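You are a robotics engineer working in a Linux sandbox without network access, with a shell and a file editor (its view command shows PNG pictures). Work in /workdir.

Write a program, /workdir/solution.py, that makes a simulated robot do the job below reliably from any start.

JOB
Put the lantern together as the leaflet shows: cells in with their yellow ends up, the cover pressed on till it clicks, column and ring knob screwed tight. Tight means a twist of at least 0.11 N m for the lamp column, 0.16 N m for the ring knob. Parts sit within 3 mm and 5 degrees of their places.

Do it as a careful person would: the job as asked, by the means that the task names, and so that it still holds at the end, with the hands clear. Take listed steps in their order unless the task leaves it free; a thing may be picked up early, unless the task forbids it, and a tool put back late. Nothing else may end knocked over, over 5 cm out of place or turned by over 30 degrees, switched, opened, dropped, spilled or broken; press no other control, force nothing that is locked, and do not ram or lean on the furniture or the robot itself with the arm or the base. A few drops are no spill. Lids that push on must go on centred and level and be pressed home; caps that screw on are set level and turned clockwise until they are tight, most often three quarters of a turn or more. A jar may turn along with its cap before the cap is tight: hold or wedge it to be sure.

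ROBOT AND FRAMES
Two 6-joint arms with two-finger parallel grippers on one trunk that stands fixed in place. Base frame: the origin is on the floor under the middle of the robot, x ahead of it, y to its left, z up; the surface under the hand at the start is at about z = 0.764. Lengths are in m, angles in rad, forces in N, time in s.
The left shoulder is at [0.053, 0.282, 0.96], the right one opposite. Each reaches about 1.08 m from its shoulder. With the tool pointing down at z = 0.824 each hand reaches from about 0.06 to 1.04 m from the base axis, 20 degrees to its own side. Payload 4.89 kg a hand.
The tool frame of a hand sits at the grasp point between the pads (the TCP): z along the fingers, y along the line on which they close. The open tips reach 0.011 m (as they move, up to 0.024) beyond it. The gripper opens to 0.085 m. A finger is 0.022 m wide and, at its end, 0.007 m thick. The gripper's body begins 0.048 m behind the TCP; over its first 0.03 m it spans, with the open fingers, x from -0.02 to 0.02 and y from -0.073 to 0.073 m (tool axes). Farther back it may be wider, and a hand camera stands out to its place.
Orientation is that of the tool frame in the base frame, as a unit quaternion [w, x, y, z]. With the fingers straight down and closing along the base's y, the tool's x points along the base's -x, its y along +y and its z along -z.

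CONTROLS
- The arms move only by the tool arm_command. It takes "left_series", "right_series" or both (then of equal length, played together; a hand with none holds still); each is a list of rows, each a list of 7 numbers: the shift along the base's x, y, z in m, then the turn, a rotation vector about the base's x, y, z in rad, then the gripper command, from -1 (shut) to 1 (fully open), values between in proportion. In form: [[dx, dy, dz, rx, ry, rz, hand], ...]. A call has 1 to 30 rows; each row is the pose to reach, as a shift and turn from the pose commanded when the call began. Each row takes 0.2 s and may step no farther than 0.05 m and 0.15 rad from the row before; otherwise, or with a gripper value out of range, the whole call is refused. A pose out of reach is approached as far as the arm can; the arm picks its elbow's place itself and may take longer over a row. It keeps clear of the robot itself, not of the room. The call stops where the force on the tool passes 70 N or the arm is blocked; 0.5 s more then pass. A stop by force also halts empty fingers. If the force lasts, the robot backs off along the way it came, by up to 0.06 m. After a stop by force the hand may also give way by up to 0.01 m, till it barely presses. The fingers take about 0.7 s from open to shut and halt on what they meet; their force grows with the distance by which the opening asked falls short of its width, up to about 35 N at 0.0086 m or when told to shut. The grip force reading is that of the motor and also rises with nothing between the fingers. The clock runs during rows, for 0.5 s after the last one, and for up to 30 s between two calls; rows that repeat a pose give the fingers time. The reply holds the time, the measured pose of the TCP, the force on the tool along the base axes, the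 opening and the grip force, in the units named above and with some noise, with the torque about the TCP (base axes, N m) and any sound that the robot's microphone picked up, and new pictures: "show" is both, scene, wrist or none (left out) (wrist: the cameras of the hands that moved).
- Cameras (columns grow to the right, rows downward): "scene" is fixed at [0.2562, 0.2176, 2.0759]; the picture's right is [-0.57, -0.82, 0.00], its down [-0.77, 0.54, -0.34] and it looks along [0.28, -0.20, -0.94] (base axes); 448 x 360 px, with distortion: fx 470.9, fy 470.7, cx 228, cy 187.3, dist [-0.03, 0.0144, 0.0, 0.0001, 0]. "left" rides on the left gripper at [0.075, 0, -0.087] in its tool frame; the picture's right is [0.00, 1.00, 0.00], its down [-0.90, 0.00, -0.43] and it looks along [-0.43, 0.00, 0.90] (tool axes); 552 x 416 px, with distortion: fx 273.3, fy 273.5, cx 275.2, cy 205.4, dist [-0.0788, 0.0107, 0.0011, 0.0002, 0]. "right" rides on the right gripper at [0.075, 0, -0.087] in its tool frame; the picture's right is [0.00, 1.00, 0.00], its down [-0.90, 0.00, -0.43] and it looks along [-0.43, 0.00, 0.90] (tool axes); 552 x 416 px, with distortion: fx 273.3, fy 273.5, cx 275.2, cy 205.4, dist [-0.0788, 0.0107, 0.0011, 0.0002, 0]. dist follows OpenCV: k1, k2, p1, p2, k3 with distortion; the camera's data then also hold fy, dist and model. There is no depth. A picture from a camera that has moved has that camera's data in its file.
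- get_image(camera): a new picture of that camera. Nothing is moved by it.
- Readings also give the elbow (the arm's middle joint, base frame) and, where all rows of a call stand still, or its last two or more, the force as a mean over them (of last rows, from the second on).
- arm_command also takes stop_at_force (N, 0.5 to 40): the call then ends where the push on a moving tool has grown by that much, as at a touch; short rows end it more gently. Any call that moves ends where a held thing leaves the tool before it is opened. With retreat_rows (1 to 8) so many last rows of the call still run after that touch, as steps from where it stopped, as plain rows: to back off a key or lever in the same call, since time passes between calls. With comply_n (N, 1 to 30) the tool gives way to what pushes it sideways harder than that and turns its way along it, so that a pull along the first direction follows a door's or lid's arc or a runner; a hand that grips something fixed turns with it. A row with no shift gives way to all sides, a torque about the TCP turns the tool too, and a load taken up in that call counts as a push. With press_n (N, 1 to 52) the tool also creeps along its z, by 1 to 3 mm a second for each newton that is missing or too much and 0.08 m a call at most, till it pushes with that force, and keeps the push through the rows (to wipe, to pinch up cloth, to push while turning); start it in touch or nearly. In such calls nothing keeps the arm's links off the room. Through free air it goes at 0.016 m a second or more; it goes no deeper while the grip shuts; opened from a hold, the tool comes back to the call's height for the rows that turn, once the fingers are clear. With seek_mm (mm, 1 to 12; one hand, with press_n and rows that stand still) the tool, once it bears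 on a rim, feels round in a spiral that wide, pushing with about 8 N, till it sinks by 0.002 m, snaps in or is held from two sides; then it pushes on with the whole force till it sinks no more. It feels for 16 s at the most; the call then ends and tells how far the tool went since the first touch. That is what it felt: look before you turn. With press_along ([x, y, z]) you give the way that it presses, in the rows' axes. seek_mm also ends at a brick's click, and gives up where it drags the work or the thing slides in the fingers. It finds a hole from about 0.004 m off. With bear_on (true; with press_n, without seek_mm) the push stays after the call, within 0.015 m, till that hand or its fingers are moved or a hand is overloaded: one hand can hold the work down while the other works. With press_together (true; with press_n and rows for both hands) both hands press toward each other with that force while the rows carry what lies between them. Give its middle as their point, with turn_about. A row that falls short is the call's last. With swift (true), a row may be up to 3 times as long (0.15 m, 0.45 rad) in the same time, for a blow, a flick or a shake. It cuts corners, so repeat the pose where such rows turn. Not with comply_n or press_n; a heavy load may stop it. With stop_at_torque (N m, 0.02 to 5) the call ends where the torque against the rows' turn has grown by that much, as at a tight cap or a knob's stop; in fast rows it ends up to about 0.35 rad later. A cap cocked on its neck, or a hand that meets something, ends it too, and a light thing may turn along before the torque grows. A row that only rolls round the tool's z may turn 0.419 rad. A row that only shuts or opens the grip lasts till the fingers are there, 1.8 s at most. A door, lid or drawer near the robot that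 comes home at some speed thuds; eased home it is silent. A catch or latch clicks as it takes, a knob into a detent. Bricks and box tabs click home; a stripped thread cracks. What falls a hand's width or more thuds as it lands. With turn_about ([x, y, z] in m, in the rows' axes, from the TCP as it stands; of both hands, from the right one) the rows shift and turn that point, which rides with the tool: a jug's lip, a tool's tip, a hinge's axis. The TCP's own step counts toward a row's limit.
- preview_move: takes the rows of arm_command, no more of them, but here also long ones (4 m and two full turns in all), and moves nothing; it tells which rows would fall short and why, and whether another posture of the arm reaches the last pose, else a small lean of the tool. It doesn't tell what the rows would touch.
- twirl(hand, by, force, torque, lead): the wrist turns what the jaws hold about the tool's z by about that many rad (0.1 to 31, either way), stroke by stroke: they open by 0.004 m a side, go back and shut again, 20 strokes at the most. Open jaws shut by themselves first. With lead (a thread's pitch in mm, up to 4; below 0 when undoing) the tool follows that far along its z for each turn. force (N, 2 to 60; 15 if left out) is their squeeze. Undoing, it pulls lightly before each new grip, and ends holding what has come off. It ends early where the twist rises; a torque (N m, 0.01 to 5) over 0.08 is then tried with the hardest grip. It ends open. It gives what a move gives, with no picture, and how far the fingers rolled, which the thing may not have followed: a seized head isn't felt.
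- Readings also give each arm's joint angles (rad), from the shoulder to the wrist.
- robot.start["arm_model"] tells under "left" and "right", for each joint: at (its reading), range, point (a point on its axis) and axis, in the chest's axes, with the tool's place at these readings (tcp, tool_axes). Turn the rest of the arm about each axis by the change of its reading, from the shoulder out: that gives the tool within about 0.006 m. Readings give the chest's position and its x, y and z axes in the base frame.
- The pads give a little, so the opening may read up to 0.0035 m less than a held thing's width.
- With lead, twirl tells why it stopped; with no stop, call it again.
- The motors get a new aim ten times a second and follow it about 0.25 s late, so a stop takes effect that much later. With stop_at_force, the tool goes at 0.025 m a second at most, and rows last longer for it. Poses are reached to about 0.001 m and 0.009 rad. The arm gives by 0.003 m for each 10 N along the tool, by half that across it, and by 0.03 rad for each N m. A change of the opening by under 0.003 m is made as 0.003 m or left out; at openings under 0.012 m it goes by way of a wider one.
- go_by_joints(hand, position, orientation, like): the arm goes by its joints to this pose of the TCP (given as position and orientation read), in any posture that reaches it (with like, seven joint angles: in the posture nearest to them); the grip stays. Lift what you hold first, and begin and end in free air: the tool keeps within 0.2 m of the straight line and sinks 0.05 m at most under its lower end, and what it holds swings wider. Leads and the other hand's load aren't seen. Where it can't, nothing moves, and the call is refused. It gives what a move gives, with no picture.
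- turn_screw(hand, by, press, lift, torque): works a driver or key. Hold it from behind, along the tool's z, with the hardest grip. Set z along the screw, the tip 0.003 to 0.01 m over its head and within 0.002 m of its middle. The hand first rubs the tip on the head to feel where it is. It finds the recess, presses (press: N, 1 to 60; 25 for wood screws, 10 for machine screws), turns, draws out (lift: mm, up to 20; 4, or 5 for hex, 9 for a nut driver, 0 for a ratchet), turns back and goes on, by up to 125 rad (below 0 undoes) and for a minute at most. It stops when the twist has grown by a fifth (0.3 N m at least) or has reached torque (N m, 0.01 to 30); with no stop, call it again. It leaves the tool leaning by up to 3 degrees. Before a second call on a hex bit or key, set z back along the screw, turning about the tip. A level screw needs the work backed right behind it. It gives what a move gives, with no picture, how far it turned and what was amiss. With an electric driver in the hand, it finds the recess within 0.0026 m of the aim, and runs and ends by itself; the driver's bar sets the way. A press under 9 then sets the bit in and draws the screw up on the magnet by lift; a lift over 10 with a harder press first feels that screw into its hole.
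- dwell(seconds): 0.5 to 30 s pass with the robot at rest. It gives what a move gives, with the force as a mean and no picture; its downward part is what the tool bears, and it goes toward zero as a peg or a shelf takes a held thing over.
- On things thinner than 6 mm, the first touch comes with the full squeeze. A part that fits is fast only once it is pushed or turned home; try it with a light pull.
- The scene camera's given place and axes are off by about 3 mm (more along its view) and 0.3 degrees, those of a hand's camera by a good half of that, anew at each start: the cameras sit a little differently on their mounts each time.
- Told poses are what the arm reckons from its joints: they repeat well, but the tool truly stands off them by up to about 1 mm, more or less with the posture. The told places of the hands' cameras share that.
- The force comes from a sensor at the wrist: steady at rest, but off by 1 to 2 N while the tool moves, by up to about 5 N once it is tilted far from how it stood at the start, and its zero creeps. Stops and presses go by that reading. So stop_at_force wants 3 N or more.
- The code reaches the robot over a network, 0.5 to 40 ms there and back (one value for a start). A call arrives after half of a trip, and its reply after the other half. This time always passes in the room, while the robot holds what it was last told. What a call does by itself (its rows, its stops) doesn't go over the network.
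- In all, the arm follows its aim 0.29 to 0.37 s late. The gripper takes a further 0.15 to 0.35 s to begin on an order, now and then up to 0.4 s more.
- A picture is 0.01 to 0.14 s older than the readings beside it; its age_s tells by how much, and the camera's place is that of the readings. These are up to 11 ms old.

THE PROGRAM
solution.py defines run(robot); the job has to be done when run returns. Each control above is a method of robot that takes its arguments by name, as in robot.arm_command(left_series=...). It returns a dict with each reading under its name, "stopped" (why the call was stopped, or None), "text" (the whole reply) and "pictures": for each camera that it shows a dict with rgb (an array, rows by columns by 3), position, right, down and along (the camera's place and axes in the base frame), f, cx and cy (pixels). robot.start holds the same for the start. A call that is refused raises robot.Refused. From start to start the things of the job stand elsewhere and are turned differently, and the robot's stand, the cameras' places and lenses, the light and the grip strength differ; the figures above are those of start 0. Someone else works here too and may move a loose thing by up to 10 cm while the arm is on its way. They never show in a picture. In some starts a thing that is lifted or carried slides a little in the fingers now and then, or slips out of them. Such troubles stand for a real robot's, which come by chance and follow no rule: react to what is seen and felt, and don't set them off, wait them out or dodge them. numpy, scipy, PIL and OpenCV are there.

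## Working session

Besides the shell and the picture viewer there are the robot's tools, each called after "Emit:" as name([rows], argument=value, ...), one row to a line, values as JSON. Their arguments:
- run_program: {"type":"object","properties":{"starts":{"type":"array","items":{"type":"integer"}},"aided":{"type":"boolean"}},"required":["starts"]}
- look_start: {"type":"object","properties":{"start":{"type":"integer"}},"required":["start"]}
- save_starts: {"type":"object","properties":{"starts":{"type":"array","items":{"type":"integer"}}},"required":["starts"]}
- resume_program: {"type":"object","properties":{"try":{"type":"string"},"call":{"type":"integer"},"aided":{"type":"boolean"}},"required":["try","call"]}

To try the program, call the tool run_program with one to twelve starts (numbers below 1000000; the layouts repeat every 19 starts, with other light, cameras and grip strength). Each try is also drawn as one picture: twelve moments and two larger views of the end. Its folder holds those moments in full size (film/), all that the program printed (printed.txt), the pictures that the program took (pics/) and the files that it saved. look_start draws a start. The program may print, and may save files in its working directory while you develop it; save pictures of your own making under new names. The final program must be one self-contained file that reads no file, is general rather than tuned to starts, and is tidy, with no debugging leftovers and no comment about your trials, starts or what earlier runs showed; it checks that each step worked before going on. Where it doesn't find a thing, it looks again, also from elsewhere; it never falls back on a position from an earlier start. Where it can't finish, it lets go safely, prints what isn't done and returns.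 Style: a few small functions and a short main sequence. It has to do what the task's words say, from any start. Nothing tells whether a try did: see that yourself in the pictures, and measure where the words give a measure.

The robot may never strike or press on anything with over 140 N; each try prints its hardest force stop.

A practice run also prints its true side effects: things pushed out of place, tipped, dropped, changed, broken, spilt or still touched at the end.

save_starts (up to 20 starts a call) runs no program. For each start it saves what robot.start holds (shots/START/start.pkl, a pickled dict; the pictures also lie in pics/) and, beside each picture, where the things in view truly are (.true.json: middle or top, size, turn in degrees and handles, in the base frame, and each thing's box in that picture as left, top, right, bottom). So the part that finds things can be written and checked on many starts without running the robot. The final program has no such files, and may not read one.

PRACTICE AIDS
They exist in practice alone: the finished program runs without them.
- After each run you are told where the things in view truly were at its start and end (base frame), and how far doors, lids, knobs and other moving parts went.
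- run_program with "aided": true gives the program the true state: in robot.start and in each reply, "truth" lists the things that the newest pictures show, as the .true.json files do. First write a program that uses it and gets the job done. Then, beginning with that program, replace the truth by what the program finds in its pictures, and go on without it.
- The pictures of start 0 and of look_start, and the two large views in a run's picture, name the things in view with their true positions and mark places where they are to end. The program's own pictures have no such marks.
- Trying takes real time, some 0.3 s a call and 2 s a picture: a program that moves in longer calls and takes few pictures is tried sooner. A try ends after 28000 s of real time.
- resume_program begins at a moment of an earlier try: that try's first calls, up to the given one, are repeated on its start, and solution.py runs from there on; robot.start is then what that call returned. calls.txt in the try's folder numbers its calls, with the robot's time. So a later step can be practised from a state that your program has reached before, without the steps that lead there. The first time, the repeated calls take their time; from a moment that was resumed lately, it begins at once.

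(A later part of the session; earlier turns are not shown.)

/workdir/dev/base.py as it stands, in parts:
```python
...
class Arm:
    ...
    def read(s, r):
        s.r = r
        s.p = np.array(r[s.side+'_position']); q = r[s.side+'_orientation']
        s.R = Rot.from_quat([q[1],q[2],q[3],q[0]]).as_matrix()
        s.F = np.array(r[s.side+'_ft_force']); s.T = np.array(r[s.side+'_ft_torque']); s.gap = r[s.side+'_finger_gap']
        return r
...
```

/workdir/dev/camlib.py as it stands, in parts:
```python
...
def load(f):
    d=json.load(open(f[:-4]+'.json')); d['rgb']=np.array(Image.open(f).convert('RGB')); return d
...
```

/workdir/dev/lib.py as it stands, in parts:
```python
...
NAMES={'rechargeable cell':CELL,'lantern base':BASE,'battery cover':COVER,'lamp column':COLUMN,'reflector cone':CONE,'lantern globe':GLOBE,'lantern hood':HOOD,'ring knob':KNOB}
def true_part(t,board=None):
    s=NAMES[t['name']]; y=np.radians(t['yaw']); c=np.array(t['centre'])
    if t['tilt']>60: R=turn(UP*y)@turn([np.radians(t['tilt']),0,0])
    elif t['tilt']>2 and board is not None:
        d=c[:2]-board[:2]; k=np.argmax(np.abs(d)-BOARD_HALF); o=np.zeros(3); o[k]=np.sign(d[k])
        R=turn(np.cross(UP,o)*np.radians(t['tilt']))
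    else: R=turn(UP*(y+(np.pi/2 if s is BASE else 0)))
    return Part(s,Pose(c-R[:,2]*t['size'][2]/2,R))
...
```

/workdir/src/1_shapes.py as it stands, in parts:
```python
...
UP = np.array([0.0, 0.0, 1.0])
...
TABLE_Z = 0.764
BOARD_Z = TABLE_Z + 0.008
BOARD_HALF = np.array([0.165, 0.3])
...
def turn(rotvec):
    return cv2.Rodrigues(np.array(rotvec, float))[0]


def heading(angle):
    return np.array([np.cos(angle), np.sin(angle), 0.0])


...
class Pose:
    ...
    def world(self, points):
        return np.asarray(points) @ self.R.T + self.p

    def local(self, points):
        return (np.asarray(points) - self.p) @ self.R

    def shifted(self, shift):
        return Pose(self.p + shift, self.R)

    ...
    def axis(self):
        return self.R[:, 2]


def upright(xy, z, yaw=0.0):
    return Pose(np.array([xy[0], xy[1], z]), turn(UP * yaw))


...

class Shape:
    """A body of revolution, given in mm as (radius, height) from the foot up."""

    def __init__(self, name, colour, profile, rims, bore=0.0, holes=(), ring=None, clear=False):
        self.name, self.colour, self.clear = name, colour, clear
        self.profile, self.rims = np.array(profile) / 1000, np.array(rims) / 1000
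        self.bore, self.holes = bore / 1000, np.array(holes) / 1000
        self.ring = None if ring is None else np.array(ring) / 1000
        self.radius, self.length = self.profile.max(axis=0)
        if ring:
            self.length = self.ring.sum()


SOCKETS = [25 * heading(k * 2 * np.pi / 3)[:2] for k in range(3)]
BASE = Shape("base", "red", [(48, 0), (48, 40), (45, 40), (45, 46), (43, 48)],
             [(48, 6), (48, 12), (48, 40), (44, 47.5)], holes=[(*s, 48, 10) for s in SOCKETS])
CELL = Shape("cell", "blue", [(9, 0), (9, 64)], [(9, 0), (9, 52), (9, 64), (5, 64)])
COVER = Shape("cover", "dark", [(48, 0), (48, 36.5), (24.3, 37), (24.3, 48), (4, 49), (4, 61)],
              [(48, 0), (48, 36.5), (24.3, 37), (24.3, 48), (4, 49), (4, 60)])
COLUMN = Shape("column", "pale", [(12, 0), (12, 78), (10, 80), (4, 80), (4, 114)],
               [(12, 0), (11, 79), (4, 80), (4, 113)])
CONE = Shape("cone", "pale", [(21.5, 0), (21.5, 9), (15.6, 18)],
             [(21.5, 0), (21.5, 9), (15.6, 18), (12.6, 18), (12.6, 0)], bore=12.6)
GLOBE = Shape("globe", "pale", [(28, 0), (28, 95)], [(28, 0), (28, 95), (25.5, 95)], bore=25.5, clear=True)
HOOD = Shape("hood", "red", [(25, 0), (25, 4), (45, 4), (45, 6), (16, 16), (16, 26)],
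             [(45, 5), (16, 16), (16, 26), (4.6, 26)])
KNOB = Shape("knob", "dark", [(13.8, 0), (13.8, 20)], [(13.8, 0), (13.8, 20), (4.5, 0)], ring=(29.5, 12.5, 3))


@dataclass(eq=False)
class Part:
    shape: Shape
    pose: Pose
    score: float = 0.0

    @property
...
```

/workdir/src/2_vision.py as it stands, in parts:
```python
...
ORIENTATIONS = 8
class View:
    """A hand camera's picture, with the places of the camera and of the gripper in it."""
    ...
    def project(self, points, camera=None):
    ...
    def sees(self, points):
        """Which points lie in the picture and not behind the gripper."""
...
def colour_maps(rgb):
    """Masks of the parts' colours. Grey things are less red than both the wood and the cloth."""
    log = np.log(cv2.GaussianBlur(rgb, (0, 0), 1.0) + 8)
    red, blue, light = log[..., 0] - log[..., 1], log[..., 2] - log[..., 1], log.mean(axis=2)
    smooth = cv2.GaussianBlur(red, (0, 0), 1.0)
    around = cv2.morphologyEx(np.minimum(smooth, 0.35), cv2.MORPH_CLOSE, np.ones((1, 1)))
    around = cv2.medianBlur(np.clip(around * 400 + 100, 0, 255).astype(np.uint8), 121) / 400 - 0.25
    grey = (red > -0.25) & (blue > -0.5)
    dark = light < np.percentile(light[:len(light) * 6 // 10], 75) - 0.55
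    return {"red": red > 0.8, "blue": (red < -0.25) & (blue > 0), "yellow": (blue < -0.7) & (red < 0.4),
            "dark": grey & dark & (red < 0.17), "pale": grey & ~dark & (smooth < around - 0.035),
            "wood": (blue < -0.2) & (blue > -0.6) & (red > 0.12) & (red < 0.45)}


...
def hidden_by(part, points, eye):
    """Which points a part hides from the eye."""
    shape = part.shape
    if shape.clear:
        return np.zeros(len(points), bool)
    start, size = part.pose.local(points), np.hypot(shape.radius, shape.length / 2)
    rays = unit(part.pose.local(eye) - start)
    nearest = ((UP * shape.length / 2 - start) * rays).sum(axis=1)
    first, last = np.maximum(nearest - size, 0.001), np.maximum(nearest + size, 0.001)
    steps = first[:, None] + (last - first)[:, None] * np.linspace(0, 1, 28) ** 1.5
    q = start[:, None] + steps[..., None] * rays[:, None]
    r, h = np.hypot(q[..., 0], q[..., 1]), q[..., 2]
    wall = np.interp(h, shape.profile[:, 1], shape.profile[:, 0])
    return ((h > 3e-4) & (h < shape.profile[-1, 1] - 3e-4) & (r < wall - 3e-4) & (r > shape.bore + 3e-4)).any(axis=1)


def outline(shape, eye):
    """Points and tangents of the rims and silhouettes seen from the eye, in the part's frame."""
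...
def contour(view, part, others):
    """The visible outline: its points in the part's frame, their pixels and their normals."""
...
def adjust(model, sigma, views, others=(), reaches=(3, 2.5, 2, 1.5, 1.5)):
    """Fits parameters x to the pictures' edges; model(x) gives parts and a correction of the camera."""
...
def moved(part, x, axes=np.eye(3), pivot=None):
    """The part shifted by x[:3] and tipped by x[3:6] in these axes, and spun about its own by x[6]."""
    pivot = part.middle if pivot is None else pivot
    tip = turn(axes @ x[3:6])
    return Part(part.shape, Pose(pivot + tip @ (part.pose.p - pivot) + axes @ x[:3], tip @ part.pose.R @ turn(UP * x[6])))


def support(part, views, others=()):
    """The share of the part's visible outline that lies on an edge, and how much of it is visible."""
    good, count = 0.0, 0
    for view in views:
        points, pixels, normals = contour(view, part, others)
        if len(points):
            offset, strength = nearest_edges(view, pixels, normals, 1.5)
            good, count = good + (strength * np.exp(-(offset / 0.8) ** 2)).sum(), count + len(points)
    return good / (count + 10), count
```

View /workdir/tmp/a.png

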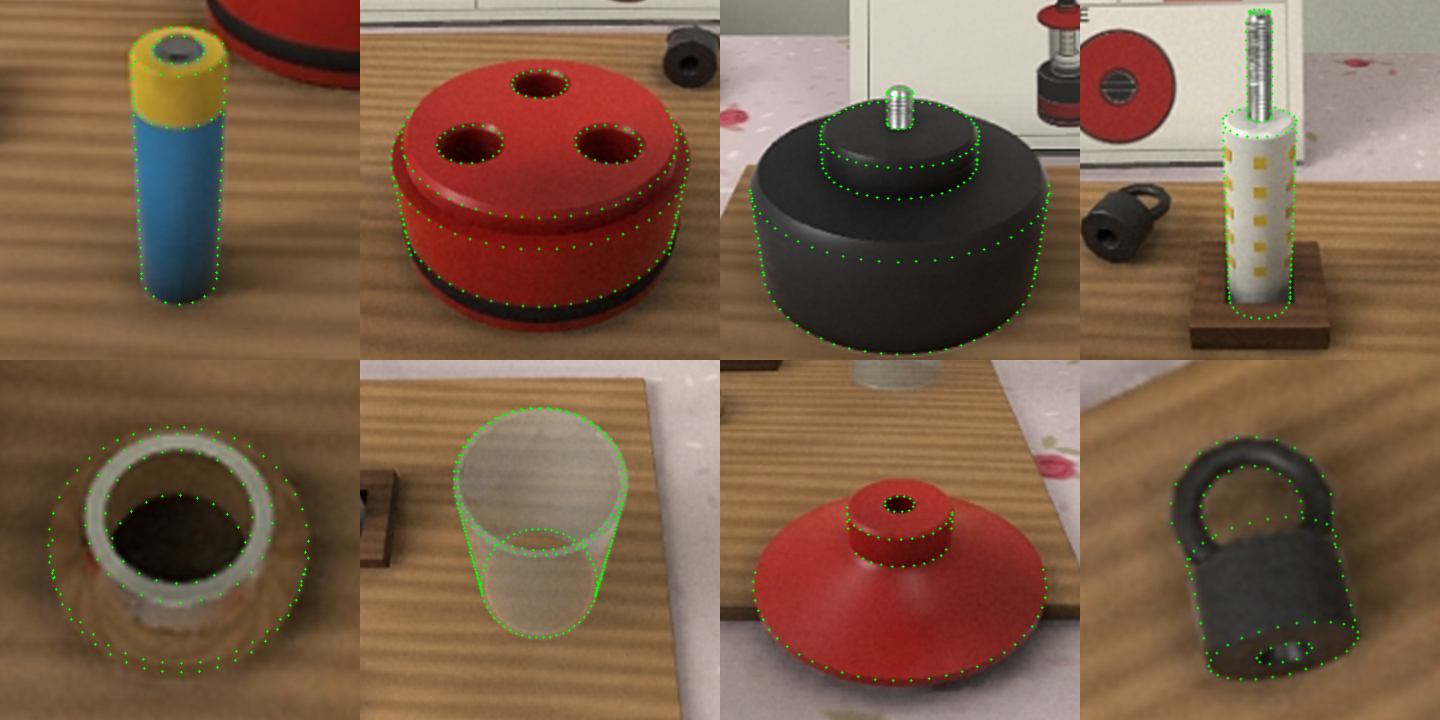

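```bash
cd /workdir; python3 - <<'E'
s=open('src/1_shapes.py').read()
a=s.index('SOCKETS ='); b=s.index('@dataclass(eq=False)')
s=s[:a]+'''SOCKETS = np.array([24 * heading(k * 2 * np.pi / 3)[:2] for k in range(3)])
BASE = Shape("base", "red", [(47.8, 0), (47.8, 39.5), (43.4, 39.6), (43.4, 46.7), (42, 48)],
             [(47.8, 8), (47.8, 15.8), (47.8, 39.6), (43.4, 46.7)], holes=[(*s, 48, 9.8) for s in SOCKETS])
CELL = Shape("cell", "blue", [(9, 0), (9, 64)], [(9, 1), (9, 52.5), (8.8, 64), (5, 64.3)])
COVER = Shape("cover", "dark", [(47.7, 0), (47.7, 35), (46, 37), (24.7, 37.1), (24.7, 48), (4, 49), (4, 61)],
              [(47.6, 0.7), (47, 36.3), (24.7, 38), (24.5, 48.2), (4, 50), (3.8, 60.6)])
COLUMN = Shape("column", "pale", [(12, 0), (12, 78), (10, 80), (4, 80.1), (4, 112), (3, 114)],
               [(12, 0.5), (11.8, 78.8), (4, 80.6), (3.3, 113.8)])
CONE = Shape("cone", "pale", [(22.2, 0), (22.2, 8.5), (15.4, 18)],
             [(22.2, 1), (22.2, 8.5), (15.5, 18), (12.3, 18), (12.4, 1)], bore=12.4)
GLOBE = Shape("globe", "pale", [(27.9, 0), (27.9, 95)], [(27.8, 0.5), (27.9, 95), (25.5, 95)], bore=25.5, clear=True)
HOOD = Shape("hood", "red", [(45, 0), (45, 2.5), (15.8, 15), (15.8, 25.5)],
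             [(45, 0), (45, 2.5), (16, 15.1), (15.8, 25.3), (4.4, 25.9)])
KNOB = Shape("knob", "dark", [(13.5, 0), (13.5, 19.5)], [(13.4, 0.3), (13.5, 19.5), (4.9, 0)], ring=(28.6, 12.1, 2.8))


'''+s[b:]
open('src/1_shapes.py','w').write(s)
s=open('src/2_vision.py').read()
s=s.replace("((h > 3e-4) & (h < shape.profile[-1, 1] - 3e-4) & (r < wall - 3e-4) & (r > shape.bore + 3e-4))","((h > 5e-4) & (h < shape.profile[-1, 1] - 5e-4) & (r < wall - 5e-4) & (r > shape.bore + 5e-4))")
open('src/2_vision.py','w').write(s)
E
python3 dev/bundle.py 013_start0 013_start2 013_start13 | sed 's/prof.*\]\] \[/ [/'
```

```text
182
rms 0.2503097389504616
cell rims (9.0,1.3|0.38) (9.2,52.5|0.45) (8.8,64.1|0.40) (5.0,64.3|0.54)  [] None
base rims (47.1,7.3|0.26) (47.9,15.9|0.48) (47.8,39.7|0.39) (43.2,47.1|0.29)  [[24.   0.  47.9  9.8]] None
cover rims (47.7,0.7|0.47) (47.5,34.0|0.17) (24.8,38.3|0.36) (24.8,48.0|0.22) (4.0,50.4|0.41) (4.0,60.6|0.39)  [] None
column rims (12.1,3.5|0.25) (12.0,78.7|0.48) (3.9,80.7|0.38) (3.0,114.2|0.36)  [] None
cone rims (22.6,4.3|0.25) (22.6,8.1|0.23) (15.5,18.1|0.58) (12.2,18.1|0.68) (12.4,1.4|0.53)  [] None
globe rims (27.7,0.5|0.20) (27.8,95.4|0.21) (26.6,96.6|0.13)  [] None
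hood rims (46.0,2.5|0.71) (46.0,2.5|0.71) (16.0,15.0|0.36) (15.6,24.2|0.38) (4.4,25.9|0.67)  [] None
knob rims (13.3,0.4|0.52) (12.9,18.5|0.22) (4.9,0.1|0.49)  [] [28.6 12.1  2.8]
('013_start0', 'left') [-0.   0.5  1.7  0.3  2.3 -1.2]
('013_start0', 'right') [-1.4  1.8 -2.  -3.4  4.2 -1.8]
('013_start2', 'left') [ 0.3 -0.1  1.   1.5  3.6  2.6]
('013_start2', 'right') [-0.1 -0.2 -1.3  3.8  0.7 -1.4]
('013_start13', 'left') [-1.2 -0.3 -2.8  1.8  3.6  0.2]
('013_start13', 'right') [ 0.8  0.7 -0.4 -1.1  1.2  2.6]
('003', 'right') [ 0.7  1.4  1.4  0.   0.2 -0.6]
('003', 'left') [ 0.3 -0.8  1.  -0.7  1.7 -2.3]
```

```bash
cd /workdir; python3 - <<'E'
s=open('src/1_shapes.py').read()
a=s.index('class Shape'); b=s.index('@dataclass(eq=False)')
s=s[:a]+'''class Shape:
    """A body of revolution, in mm. Profile and rims are (radius, height); colours are (height, colour)."""

    def __init__(self, name, profile, rims, colours, bore=0.0, holes=(), ring=None, clear=False, rolls=False):
        self.name, self.clear, self.rolls = name, clear, rolls
        self.profile, self.rims = np.array(profile) / 1000, np.array(rims) / 1000
        self.colours = [(h / 1000, colour) for h, colour in colours]
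        self.bore, self.holes = bore / 1000, np.array(holes) / 1000
        self.ring = None if ring is None else np.array(ring) / 1000
        self.radius, self.length = self.profile.max(axis=0)
        if ring:
            self.length = self.ring.sum()


SOCKETS = np.array([24 * heading(k * 2 * np.pi / 3)[:2] for k in range(3)])
BASE = Shape("base", [(47.8, 0), (47.8, 39.5), (43.3, 39.6), (43.3, 47), (42, 48)],
             [(47.5, 7.5), (47.9, 15.9), (47.8, 39.7), (43.2, 47.1)], [(40, "red")],
             holes=[(*s, 47.9, 9.8) for s in SOCKETS])
CELL = Shape("cell", [(9, 0), (9, 64)], [(9, 1.3), (9.2, 52.5), (8.8, 64.1), (5, 64.3)],
             [(12, "blue"), (28, "blue"), (56, "yellow")], rolls=True)
COVER = Shape("cover", [(47.7, 0), (47.7, 34), (45, 37), (24.8, 37.1), (24.8, 48), (4, 49), (4, 61)],
              [(47.7, 0.7), (47.5, 34.2), (24.8, 38.3), (24.8, 48), (4, 50.4), (4, 60.6)], [(10, "dark")])
COLUMN = Shape("column", [(12, 0), (12, 78.5), (10, 80), (3.9, 80.1), (3.9, 112), (3, 114)],
               [(12, 1), (12, 78.7), (3.9, 80.7), (3, 114.2)], [(35, "pale"), (50, "pale"), (70, "pale")], rolls=True)
CONE = Shape("cone", [(22.3, 0), (22.3, 8.3), (15.4, 18)],
             [(22.5, 3), (22.5, 8.2), (15.5, 18.1), (12.2, 18.1), (12.4, 1.4)], [], bore=12.4)
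GLOBE = Shape("globe", [(27.8, 0), (27.8, 95)], [(27.7, 0.5), (27.8, 95.3), (25.8, 95.5)],
              [(30, "pale"), (50, "pale"), (70, "pale")], bore=25.5, clear=True, rolls=True)
HOOD = Shape("hood", [(45, 0), (45.8, 2.5), (15.7, 15), (15.7, 25.9)],
             [(46, 2.5), (16, 15), (15.6, 24.5), (4.4, 25.9)], [(4, "red")])
KNOB = Shape("knob", [(13.3, 0), (13.3, 19)], [(13.3, 0.4), (13.1, 18.8), (4.9, 0.1)],
             [(6, "dark"), (14, "dark")], ring=(28.6, 12.1, 2.8), rolls=True)


'''+s[b:]
open('src/1_shapes.py','w').write(s)
s=open('src/2_vision.py').read()
s=s.replace('''    around = cv2.morphologyEx(np.minimum(smooth, 0.35), cv2.MORPH_CLOSE, np.ones((1, 1)))
    around = cv2.medianBlur(np.clip(around * 400''','''    around = cv2.medianBlur(np.clip(smooth * 400''')
open('src/2_vision.py','w').write(s)
E
cat > src/3_search.py <<'E'
# ---------------------------------------------------------------- finding things

CELL_SIZE = 0.004
FOUND = 0.2


def table_grid(z, centre=(0.72, 0.0), half=(0.36, 0.6)):
    axes = [np.arange(c - h, c + h, CELL_SIZE) for c, h in zip(centre, half)]
    x, y = np.meshgrid(*axes, indexing="ij")
    return np.dstack([x, y, np.full_like(x, z)])


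def colour_share(views, colours, points):
    """For each point, the share of the views that show one of these colours there."""
    hits, seen = np.zeros(len(points)), np.zeros(len(points))
    for view in views:
        visible = view.sees(points)
        u, v = np.round(view.project(points[visible])).astype(int).T
        hits[visible] += np.any([view.colours[c][v, u] for c in colours], axis=0)
        seen += visible
    return hits / np.maximum(seen, 1)


def find_board(views):
    """The pose of the board's top, x across it and away from the robot."""
    grid = table_grid(BOARD_Z)
    wood = colour_share(views, ["wood"], grid.reshape(-1, 3)).reshape(grid.shape[:2]) > 0.5
    wood = cv2.morphologyEx(wood.astype(np.uint8), cv2.MORPH_OPEN, np.ones((3, 3)))
    count, labels, stats, _ = cv2.connectedComponentsWithStats(wood)
    if count < 2:
        return None
    points = grid[labels == 1 + stats[1:, cv2.CC_STAT_AREA].argmax()]
    centre, size, angle = cv2.minAreaRect(points[:, :2].astype(np.float32))
    if np.abs(np.sort(size) - 2 * BOARD_HALF).max() > 0.04:
        return None
    return upright(centre, BOARD_Z, np.radians((angle + 45) % 90 - 45))


def beyond_edge(board, points):
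    """How far points lie outside the board's edges, along its x and y."""
    return np.abs(board.local(points)[..., :2]) - BOARD_HALF


def attitudes(shape, spot, board):
    """The ways a part may rest with its middle over this spot."""
    beyond = beyond_edge(board, spot)
    z = BOARD_Z if beyond.max() < 0 else TABLE_Z
    spins = {BASE: np.arange(10) * 2 * np.pi / 30, KNOB: np.arange(6) * np.pi / 6}.get(shape, [0.0])
    poses = [upright(spot, z, spin) for spin in spins]
    if abs(beyond.max()) < shape.radius + 0.01 and shape.radius > 0.02:
        k = beyond.argmax()
        outward = board.R[:, k] * np.sign(board.local(spot)[k])
        for tilt in (0.0, 0.14, 0.27):
            R = turn(np.cross(UP, outward) * tilt)
            poses.append(Pose(upright(spot, BOARD_Z - 0.006 * tilt).p - R[:, 2] * [1, 1, 0] * shape.length / 2, R))
    for yaw in np.arange(36 if shape.rolls else 0) * np.pi / 18:
        R = turn(UP * yaw) @ turn([np.pi / 2, 0, 0])
        poses.append(Pose(upright(spot, z + shape.radius).p - R[:, 2] * shape.length / 2, R))
    return [Part(shape, pose) for pose in poses]


def slide_onto_edges(part, views, span, axes=np.eye(3)[:2]):
    """The part slid along two axes, by up to span, to where most edges lie under its outline."""
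    steps = np.linspace(-span, span, 2 * min(int(span / 0.0012), 12) + 1)
    shifts = np.dstack(np.meshgrid(steps, steps)).reshape(-1, 2)
    total, count = np.zeros(len(shifts)), 10
    for view in views:
        _, pixels, normals = contour(view, part, ())
        origin, *ends = view.project(part.middle + np.vstack([np.zeros(3), axes * 0.001]))
        places = pixels + (shifts @ (np.array(ends) - origin) * 1000)[:, None]
        u, v = np.clip(np.round(places), 0, np.array(view.image.shape[1::-1]) - 1).astype(int).transpose(2, 0, 1)
        bins = np.round(np.arctan2(normals[:, 1], normals[:, 0]) / np.pi * ORIENTATIONS).astype(int) % ORIENTATIONS
        total, count = total + view.edges[bins, v, u].sum(axis=1, dtype=np.float32), count + len(pixels)
    return Part(part.shape, part.pose.shifted(shifts[total.argmax()] @ axes), total.max() / count)


def colour_match(part, views):
    shares = [colour_share(views, [colour], part.pose.world([UP * h]))[0] for h, colour in part.shape.colours]
    return 0.3 + 0.7 * np.mean(shares) if shares else 1.0


def refine(part, views, others=(), tipping=0.1):
    """The part's pose fitted to the pictures, and scored by its edges and colours."""
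    sigma = [0.004, 0.004, 0.002, tipping, tipping, tipping, 0.3]
    part = moved(part, adjust(lambda x: ([moved(part, x)], None), sigma, views, others, (4, 3, 2.5, 2, 1.5, 1.5)))
    part.score = support(part, views, others) * colour_match(part, views)
    return part


def best_views(views, spot, count=3):
    around = spot + np.array([[0, 0, 0], [0.03, 0, 0.03], [-0.03, 0, 0], [0, 0.03, 0], [0, -0.03, 0]])
    seen = [(-view.sees(around).sum(), np.linalg.norm(view.camera.p - spot), k) for k, view in enumerate(views)]
    return [views[k] for hits, _, k in sorted(seen)[:count] if hits <= -3]


def recognise(shape, spot, views, board, others, span=0.015):
    """The best fit of this shape near a spot."""
    views = best_views(views, spot)
    if not views:
        return None
    guesses = [slide_onto_edges(part, views, span) for part in attitudes(shape, spot, board)]
    guesses.sort(key=lambda part: -part.score * colour_match(part, views))
    return max((refine(part, views, others) for part in guesses[:3]), key=lambda part: part.score)


def likely_spots(shape, views, board, others, count):
    """Spots on and around the board where the pictures agree on the shape's colours."""
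    colours = {colour for _, colour in shape.colours} or {"pale", "dark"}
    heights = [BOARD_Z + shape.length * (0.6 if shape.rolls or shape is CONE else 0.3)]
    heights += [BOARD_Z - 0.004 + shape.radius] * shape.rolls
    spots = []
    for z in heights:
        grid = table_grid(z, board.p[:2] - [0.04, 0], BOARD_HALF + [0.11, 0.15])
        share = colour_share(views, colours, grid.reshape(-1, 3)).reshape(grid.shape[:2])
        share *= (board.local(grid)[..., 0] < BOARD_HALF[0] + 0.045) & (distance_to(others, grid) > 0.003)
        near, far = (cv2.GaussianBlur(share, (0, 0), k * shape.radius / CELL_SIZE) for k in (0.6, 2))
        merit = near - 0.7 * far
        peaks = (merit == maximum_filter(merit, 7)) & (merit > 0.07)
        spots += zip(merit[peaks], grid[peaks])
    chosen = []
    for _, spot in sorted(spots, key=lambda s: -s[0]):
        if all(np.linalg.norm((spot - other)[:2]) > 0.012 for other in chosen):
            chosen.append(spot)
    return chosen[:count]


def distance_to(parts, points):
    """The distance of points from the nearest of the parts, each taken as a stack of cylinders."""
    best = np.full(np.shape(points)[:-1], 1.0)
    for part in parts:
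        q = part.pose.local(points)
        r, h = np.hypot(q[..., 0], q[..., 1]), q[..., 2]
        for radius, low, high in part.shape.drums:
            side, end = r - radius, np.maximum(low - h, h - high)
            best = np.minimum(best, np.hypot(np.maximum(side, 0), np.maximum(end, 0))
                              + np.minimum(np.maximum(side, end), 0))
    return best


def search(shape, views, board, others, wanted=1):
    """The best fits of this shape in the pictures, apart from the parts that are known."""
    fits = [recognise(shape, spot, views, board, others) for spot in likely_spots(shape, views, board, others, 4 + 3 * wanted)]
    found = []
    for part in sorted(filter(None, fits), key=lambda part: -part.score):
        if part.score > FOUND and distance_to([*others, *found], part.middle) > shape.radius / 2:
            found.append(part)
    return found[:wanted]


E
python3 - <<'E'
s=open('/workdir/src/1_shapes.py').read()
s=s.replace('''        if ring:
            self.length = self.ring.sum()
''','''        self.drums = [((r0 + r1) / 2, 0, h1) for (r0, h0), (r1, h1) in zip(self.profile, self.profile[1:]) if h1 - h0 > 0.002]
        if ring:
            self.length = self.ring.sum()
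            self.drums.append((self.radius, 0, self.length))
''')
open('/workdir/src/1_shapes.py','w').write(s)
s=open('/workdir/src/2_vision.py').read()
s=s.replace('''lies on an edge, and how much of it is visible."""''','''lies on an edge."""''').replace("return good / (count + 10), count","return good / (count + 10)")
open('/workdir/src/2_vision.py','w').write(s)
E
cat > dev/t2.py <<'E'
exec(open('/workdir/dev/lib.py').read())
FOUND=0.05
for run in sys.argv[1:]:
    d,T=pickle.load(open(f'runs/{run}/data.pkl','rb'))
    bt=np.array([t for t in T if 'board' in t['name']][0]['centre'])
    parts=[true_part(t,bt) for t in T if t['name'] in NAMES]
    V=[View(x[2],Pose(x[4],x[5]),x[6]) for x in d if x[0]=='survey']; t0=time.time()
    board=find_board(V); o=f'{run} board {np.round((board.p-bt)[:2]*1000)} '
    known=[]
    for s,n in ((BASE,1),(HOOD,1),(COVER,1),(CELL,3),(COLUMN,1),(KNOB,1),(CONE,1),(GLOBE,1)):
        f=search(s,V,board,known,n+1); o+=' | '+s.name
        for p in f[:n]:
            t=min([q for q in parts if q.shape is s],key=lambda q:np.linalg.norm(q.middle-p.middle))
            e,a=np.linalg.norm(t.middle-p.middle)*1000,np.degrees(np.arccos(min(1,t.pose.axis@p.pose.axis)))
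            o+=' %.2f'%p.score+(' (ERR %.0fmm %.0fdeg)'%(e,a) if e>5 or a>8 else '')
        if len(f)<n: o+=' MISSING'
        if len(f)>n: o+=' [%.2f]'%f[n].score
        known+=f[:n]
    print(o,round(time.time()-t0,1))
E
python3 dev/t2.py 013_start0 013_start2 013_start13
```

```text
013_start0 board [-1. -0.]  | base 0.52 [0.25] | hood 0.79 [0.14] | cover 0.48 [0.18] | cell 0.59 (ERR 1mm 180deg) 0.49 (ERR 0mm 178deg) 0.35 [0.31] | column 0.62 [0.31] | knob 0.54 [0.30] | cone 0.33 (ERR 5mm 7deg) [0.21] | globe 0.30 (ERR 123mm 89deg) [0.23] 35.8
013_start2 board [ 1. -2.]  | base 0.53 [0.21] | hood 0.74 | cover 0.46 [0.19] | cell 0.58 0.43 0.32 (ERR 166mm 90deg) [0.32] | column 0.52 [0.23] | knob 0.63 [0.30] | cone 0.44 [0.26] | globe 0.34 (ERR 514mm 74deg) [0.28] 32.0
013_start13 board [-3. -2.]  | base 0.51 [0.19] | hood 0.76 | cover 0.46 [0.11] | cell 0.39 0.33 0.32 (ERR 306mm 91deg) [0.32] | column 0.53 [0.27] | knob 0.68 [0.28] | cone 0.36 [0.24] | globe 0.30 [0.21] 28.0
```

```bash
cd /workdir && wc -l src/* dev/* && cat src/1_shapes.py
```

```text
  133 src/1_shapes.py
  197 src/2_vision.py
  149 src/3_search.py
   60 dev/base.py
   74 dev/bundle.py
   17 dev/camlib.py
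   24 dev/lib.py
   15 dev/mont.py
   25 dev/t1.py
   19 dev/t2.py
  713 total
"""Assembles the camping lantern: cells, cover, column, cone, globe, hood, ring knob."""
import itertools
from dataclasses import dataclass, replace

import cv2
import numpy as np
from scipy.ndimage import maximum_filter
from scipy.spatial.transform import Rotation

# ---------------------------------------------------------------- geometry

UP = np.array([0.0, 0.0, 1.0])
DOWN = np.diag([-1.0, 1.0, -1.0])
TABLE_Z = 0.764
BOARD_Z = TABLE_Z + 0.008
BOARD_HALF = np.array([0.165, 0.3])


def unit(v):
    return v / (np.linalg.norm(v, axis=-1, keepdims=True) + 1e-12)


def turn(rotvec):
    return cv2.Rodrigues(np.array(rotvec, float))[0]


def heading(angle):
    return np.array([np.cos(angle), np.sin(angle), 0.0])


def swing(a, b):
    """The smallest rotation that takes direction a to direction b."""
    return turn(unit(np.cross(a, b)) * np.arccos(np.clip(a @ b, -1, 1)))


@dataclass
class Pose:
    p: np.ndarray
    R: np.ndarray

    def __matmul__(self, other):
        return Pose(self.p + self.R @ other.p, self.R @ other.R)

    def inverse(self):
        return Pose(-self.R.T @ self.p, self.R.T)

    def world(self, points):
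        return np.asarray(points) @ self.R.T + self.p

    def local(self, points):
        return (np.asarray(points) - self.p) @ self.R

    def shifted(self, shift):
        return Pose(self.p + shift, self.R)

    @property
    def axis(self):
        return self.R[:, 2]


def upright(xy, z, yaw=0.0):
    return Pose(np.array([xy[0], xy[1], z]), turn(UP * yaw))


# ---------------------------------------------------------------- the parts

class Shape:
    """A body of revolution, in mm. Profile and rims are (radius, height); colours are (height, colour)."""

    def __init__(self, name, profile, rims, colours, bore=0.0, holes=(), ring=None, clear=False, rolls=False):
        self.name, self.clear, self.rolls = name, clear, rolls
        self.profile, self.rims = np.array(profile) / 1000, np.array(rims) / 1000
        self.colours = [(h / 1000, colour) for h, colour in colours]
        self.bore, self.holes = bore / 1000, np.array(holes) / 1000
        self.ring = None if ring is None else np.array(ring) / 1000
        self.radius, self.length = self.profile.max(axis=0)
        self.drums = [((r0 + r1) / 2, 0, h1) for (r0, h0), (r1, h1) in zip(self.profile, self.profile[1:]) if h1 - h0 > 0.002]
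        if ring:
            self.length = self.ring.sum()
            self.drums.append((self.radius, 0, self.length))


SOCKETS = np.array([24 * heading(k * 2 * np.pi / 3)[:2] for k in range(3)])
BASE = Shape("base", [(47.8, 0), (47.8, 39.5), (43.3, 39.6), (43.3, 47), (42, 48)],
             [(47.5, 7.5), (47.9, 15.9), (47.8, 39.7), (43.2, 47.1)], [(40, "red")],
             holes=[(*s, 47.9, 9.8) for s in SOCKETS])
CELL = Shape("cell", [(9, 0), (9, 64)], [(9, 1.3), (9.2, 52.5), (8.8, 64.1), (5, 64.3)],
             [(12, "blue"), (28, "blue"), (56, "yellow")], rolls=True)
COVER = Shape("cover", [(47.7, 0), (47.7, 34), (45, 37), (24.8, 37.1), (24.8, 48), (4, 49), (4, 61)],
              [(47.7, 0.7), (47.5, 34.2), (24.8, 38.3), (24.8, 48), (4, 50.4), (4, 60.6)], [(10, "dark")])
COLUMN = Shape("column", [(12, 0), (12, 78.5), (10, 80), (3.9, 80.1), (3.9, 112), (3, 114)],
               [(12, 1), (12, 78.7), (3.9, 80.7), (3, 114.2)], [(35, "pale"), (50, "pale"), (70, "pale")], rolls=True)
CONE = Shape("cone", [(22.3, 0), (22.3, 8.3), (15.4, 18)],
             [(22.5, 3), (22.5, 8.2), (15.5, 18.1), (12.2, 18.1), (12.4, 1.4)], [], bore=12.4)
GLOBE = Shape("globe", [(27.8, 0), (27.8, 95)], [(27.7, 0.5), (27.8, 95.3), (25.8, 95.5)],
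              [(30, "pale"), (50, "pale"), (70, "pale")], bore=25.5, clear=True, rolls=True)
HOOD = Shape("hood", [(45, 0), (45.8, 2.5), (15.7, 15), (15.7, 25.9)],
             [(46, 2.5), (16, 15), (15.6, 24.5), (4.4, 25.9)], [(4, "red")])
KNOB = Shape("knob", [(13.3, 0), (13.3, 19)], [(13.3, 0.4), (13.1, 18.8), (4.9, 0.1)],
             [(6, "dark"), (14, "dark")], ring=(28.6, 12.1, 2.8), rolls=True)


@dataclass(eq=False)
class Part:
    shape: Shape
    pose: Pose
    score: float = 0.0

    @property
    def middle(self):
        return self.pose.p + self.pose.axis * self.shape.length / 2

    @property
    def lying(self):
        return abs(self.pose.axis[2]) < 0.7


def tip_depth(gap):
    """How far the fingertips reach beyond the TCP at this opening."""
    return np.sqrt(0.0571 ** 2 - (gap / 2 - 0.0054) ** 2) - 0.0324


def gripper_boxes(gap):
    """Low and high corners of the gripper's boxes in the tool frame: pads, fingers, links, palm."""
    g, t = gap / 2, tip_depth(gap)
    sides = [((-0.011, g, t - 0.038), (0.011, g + 0.007, t)),
             ((-0.011, g + 0.006, t - 0.045), (0.011, g + 0.015, t - 0.007)),
             ((-0.019, g + 0.002, -0.06), (0.019, g + 0.03, t - 0.038))]
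    boxes = [box for lo, hi in sides for box in ((lo, hi), ((lo[0], -hi[1], lo[2]), (hi[0], -lo[1], hi[2])))]
    wide = max(g + 0.031, 0.06)
    return np.array(boxes + [((-0.02, -wide, -0.095), (0.02, wide, -0.048))])
```

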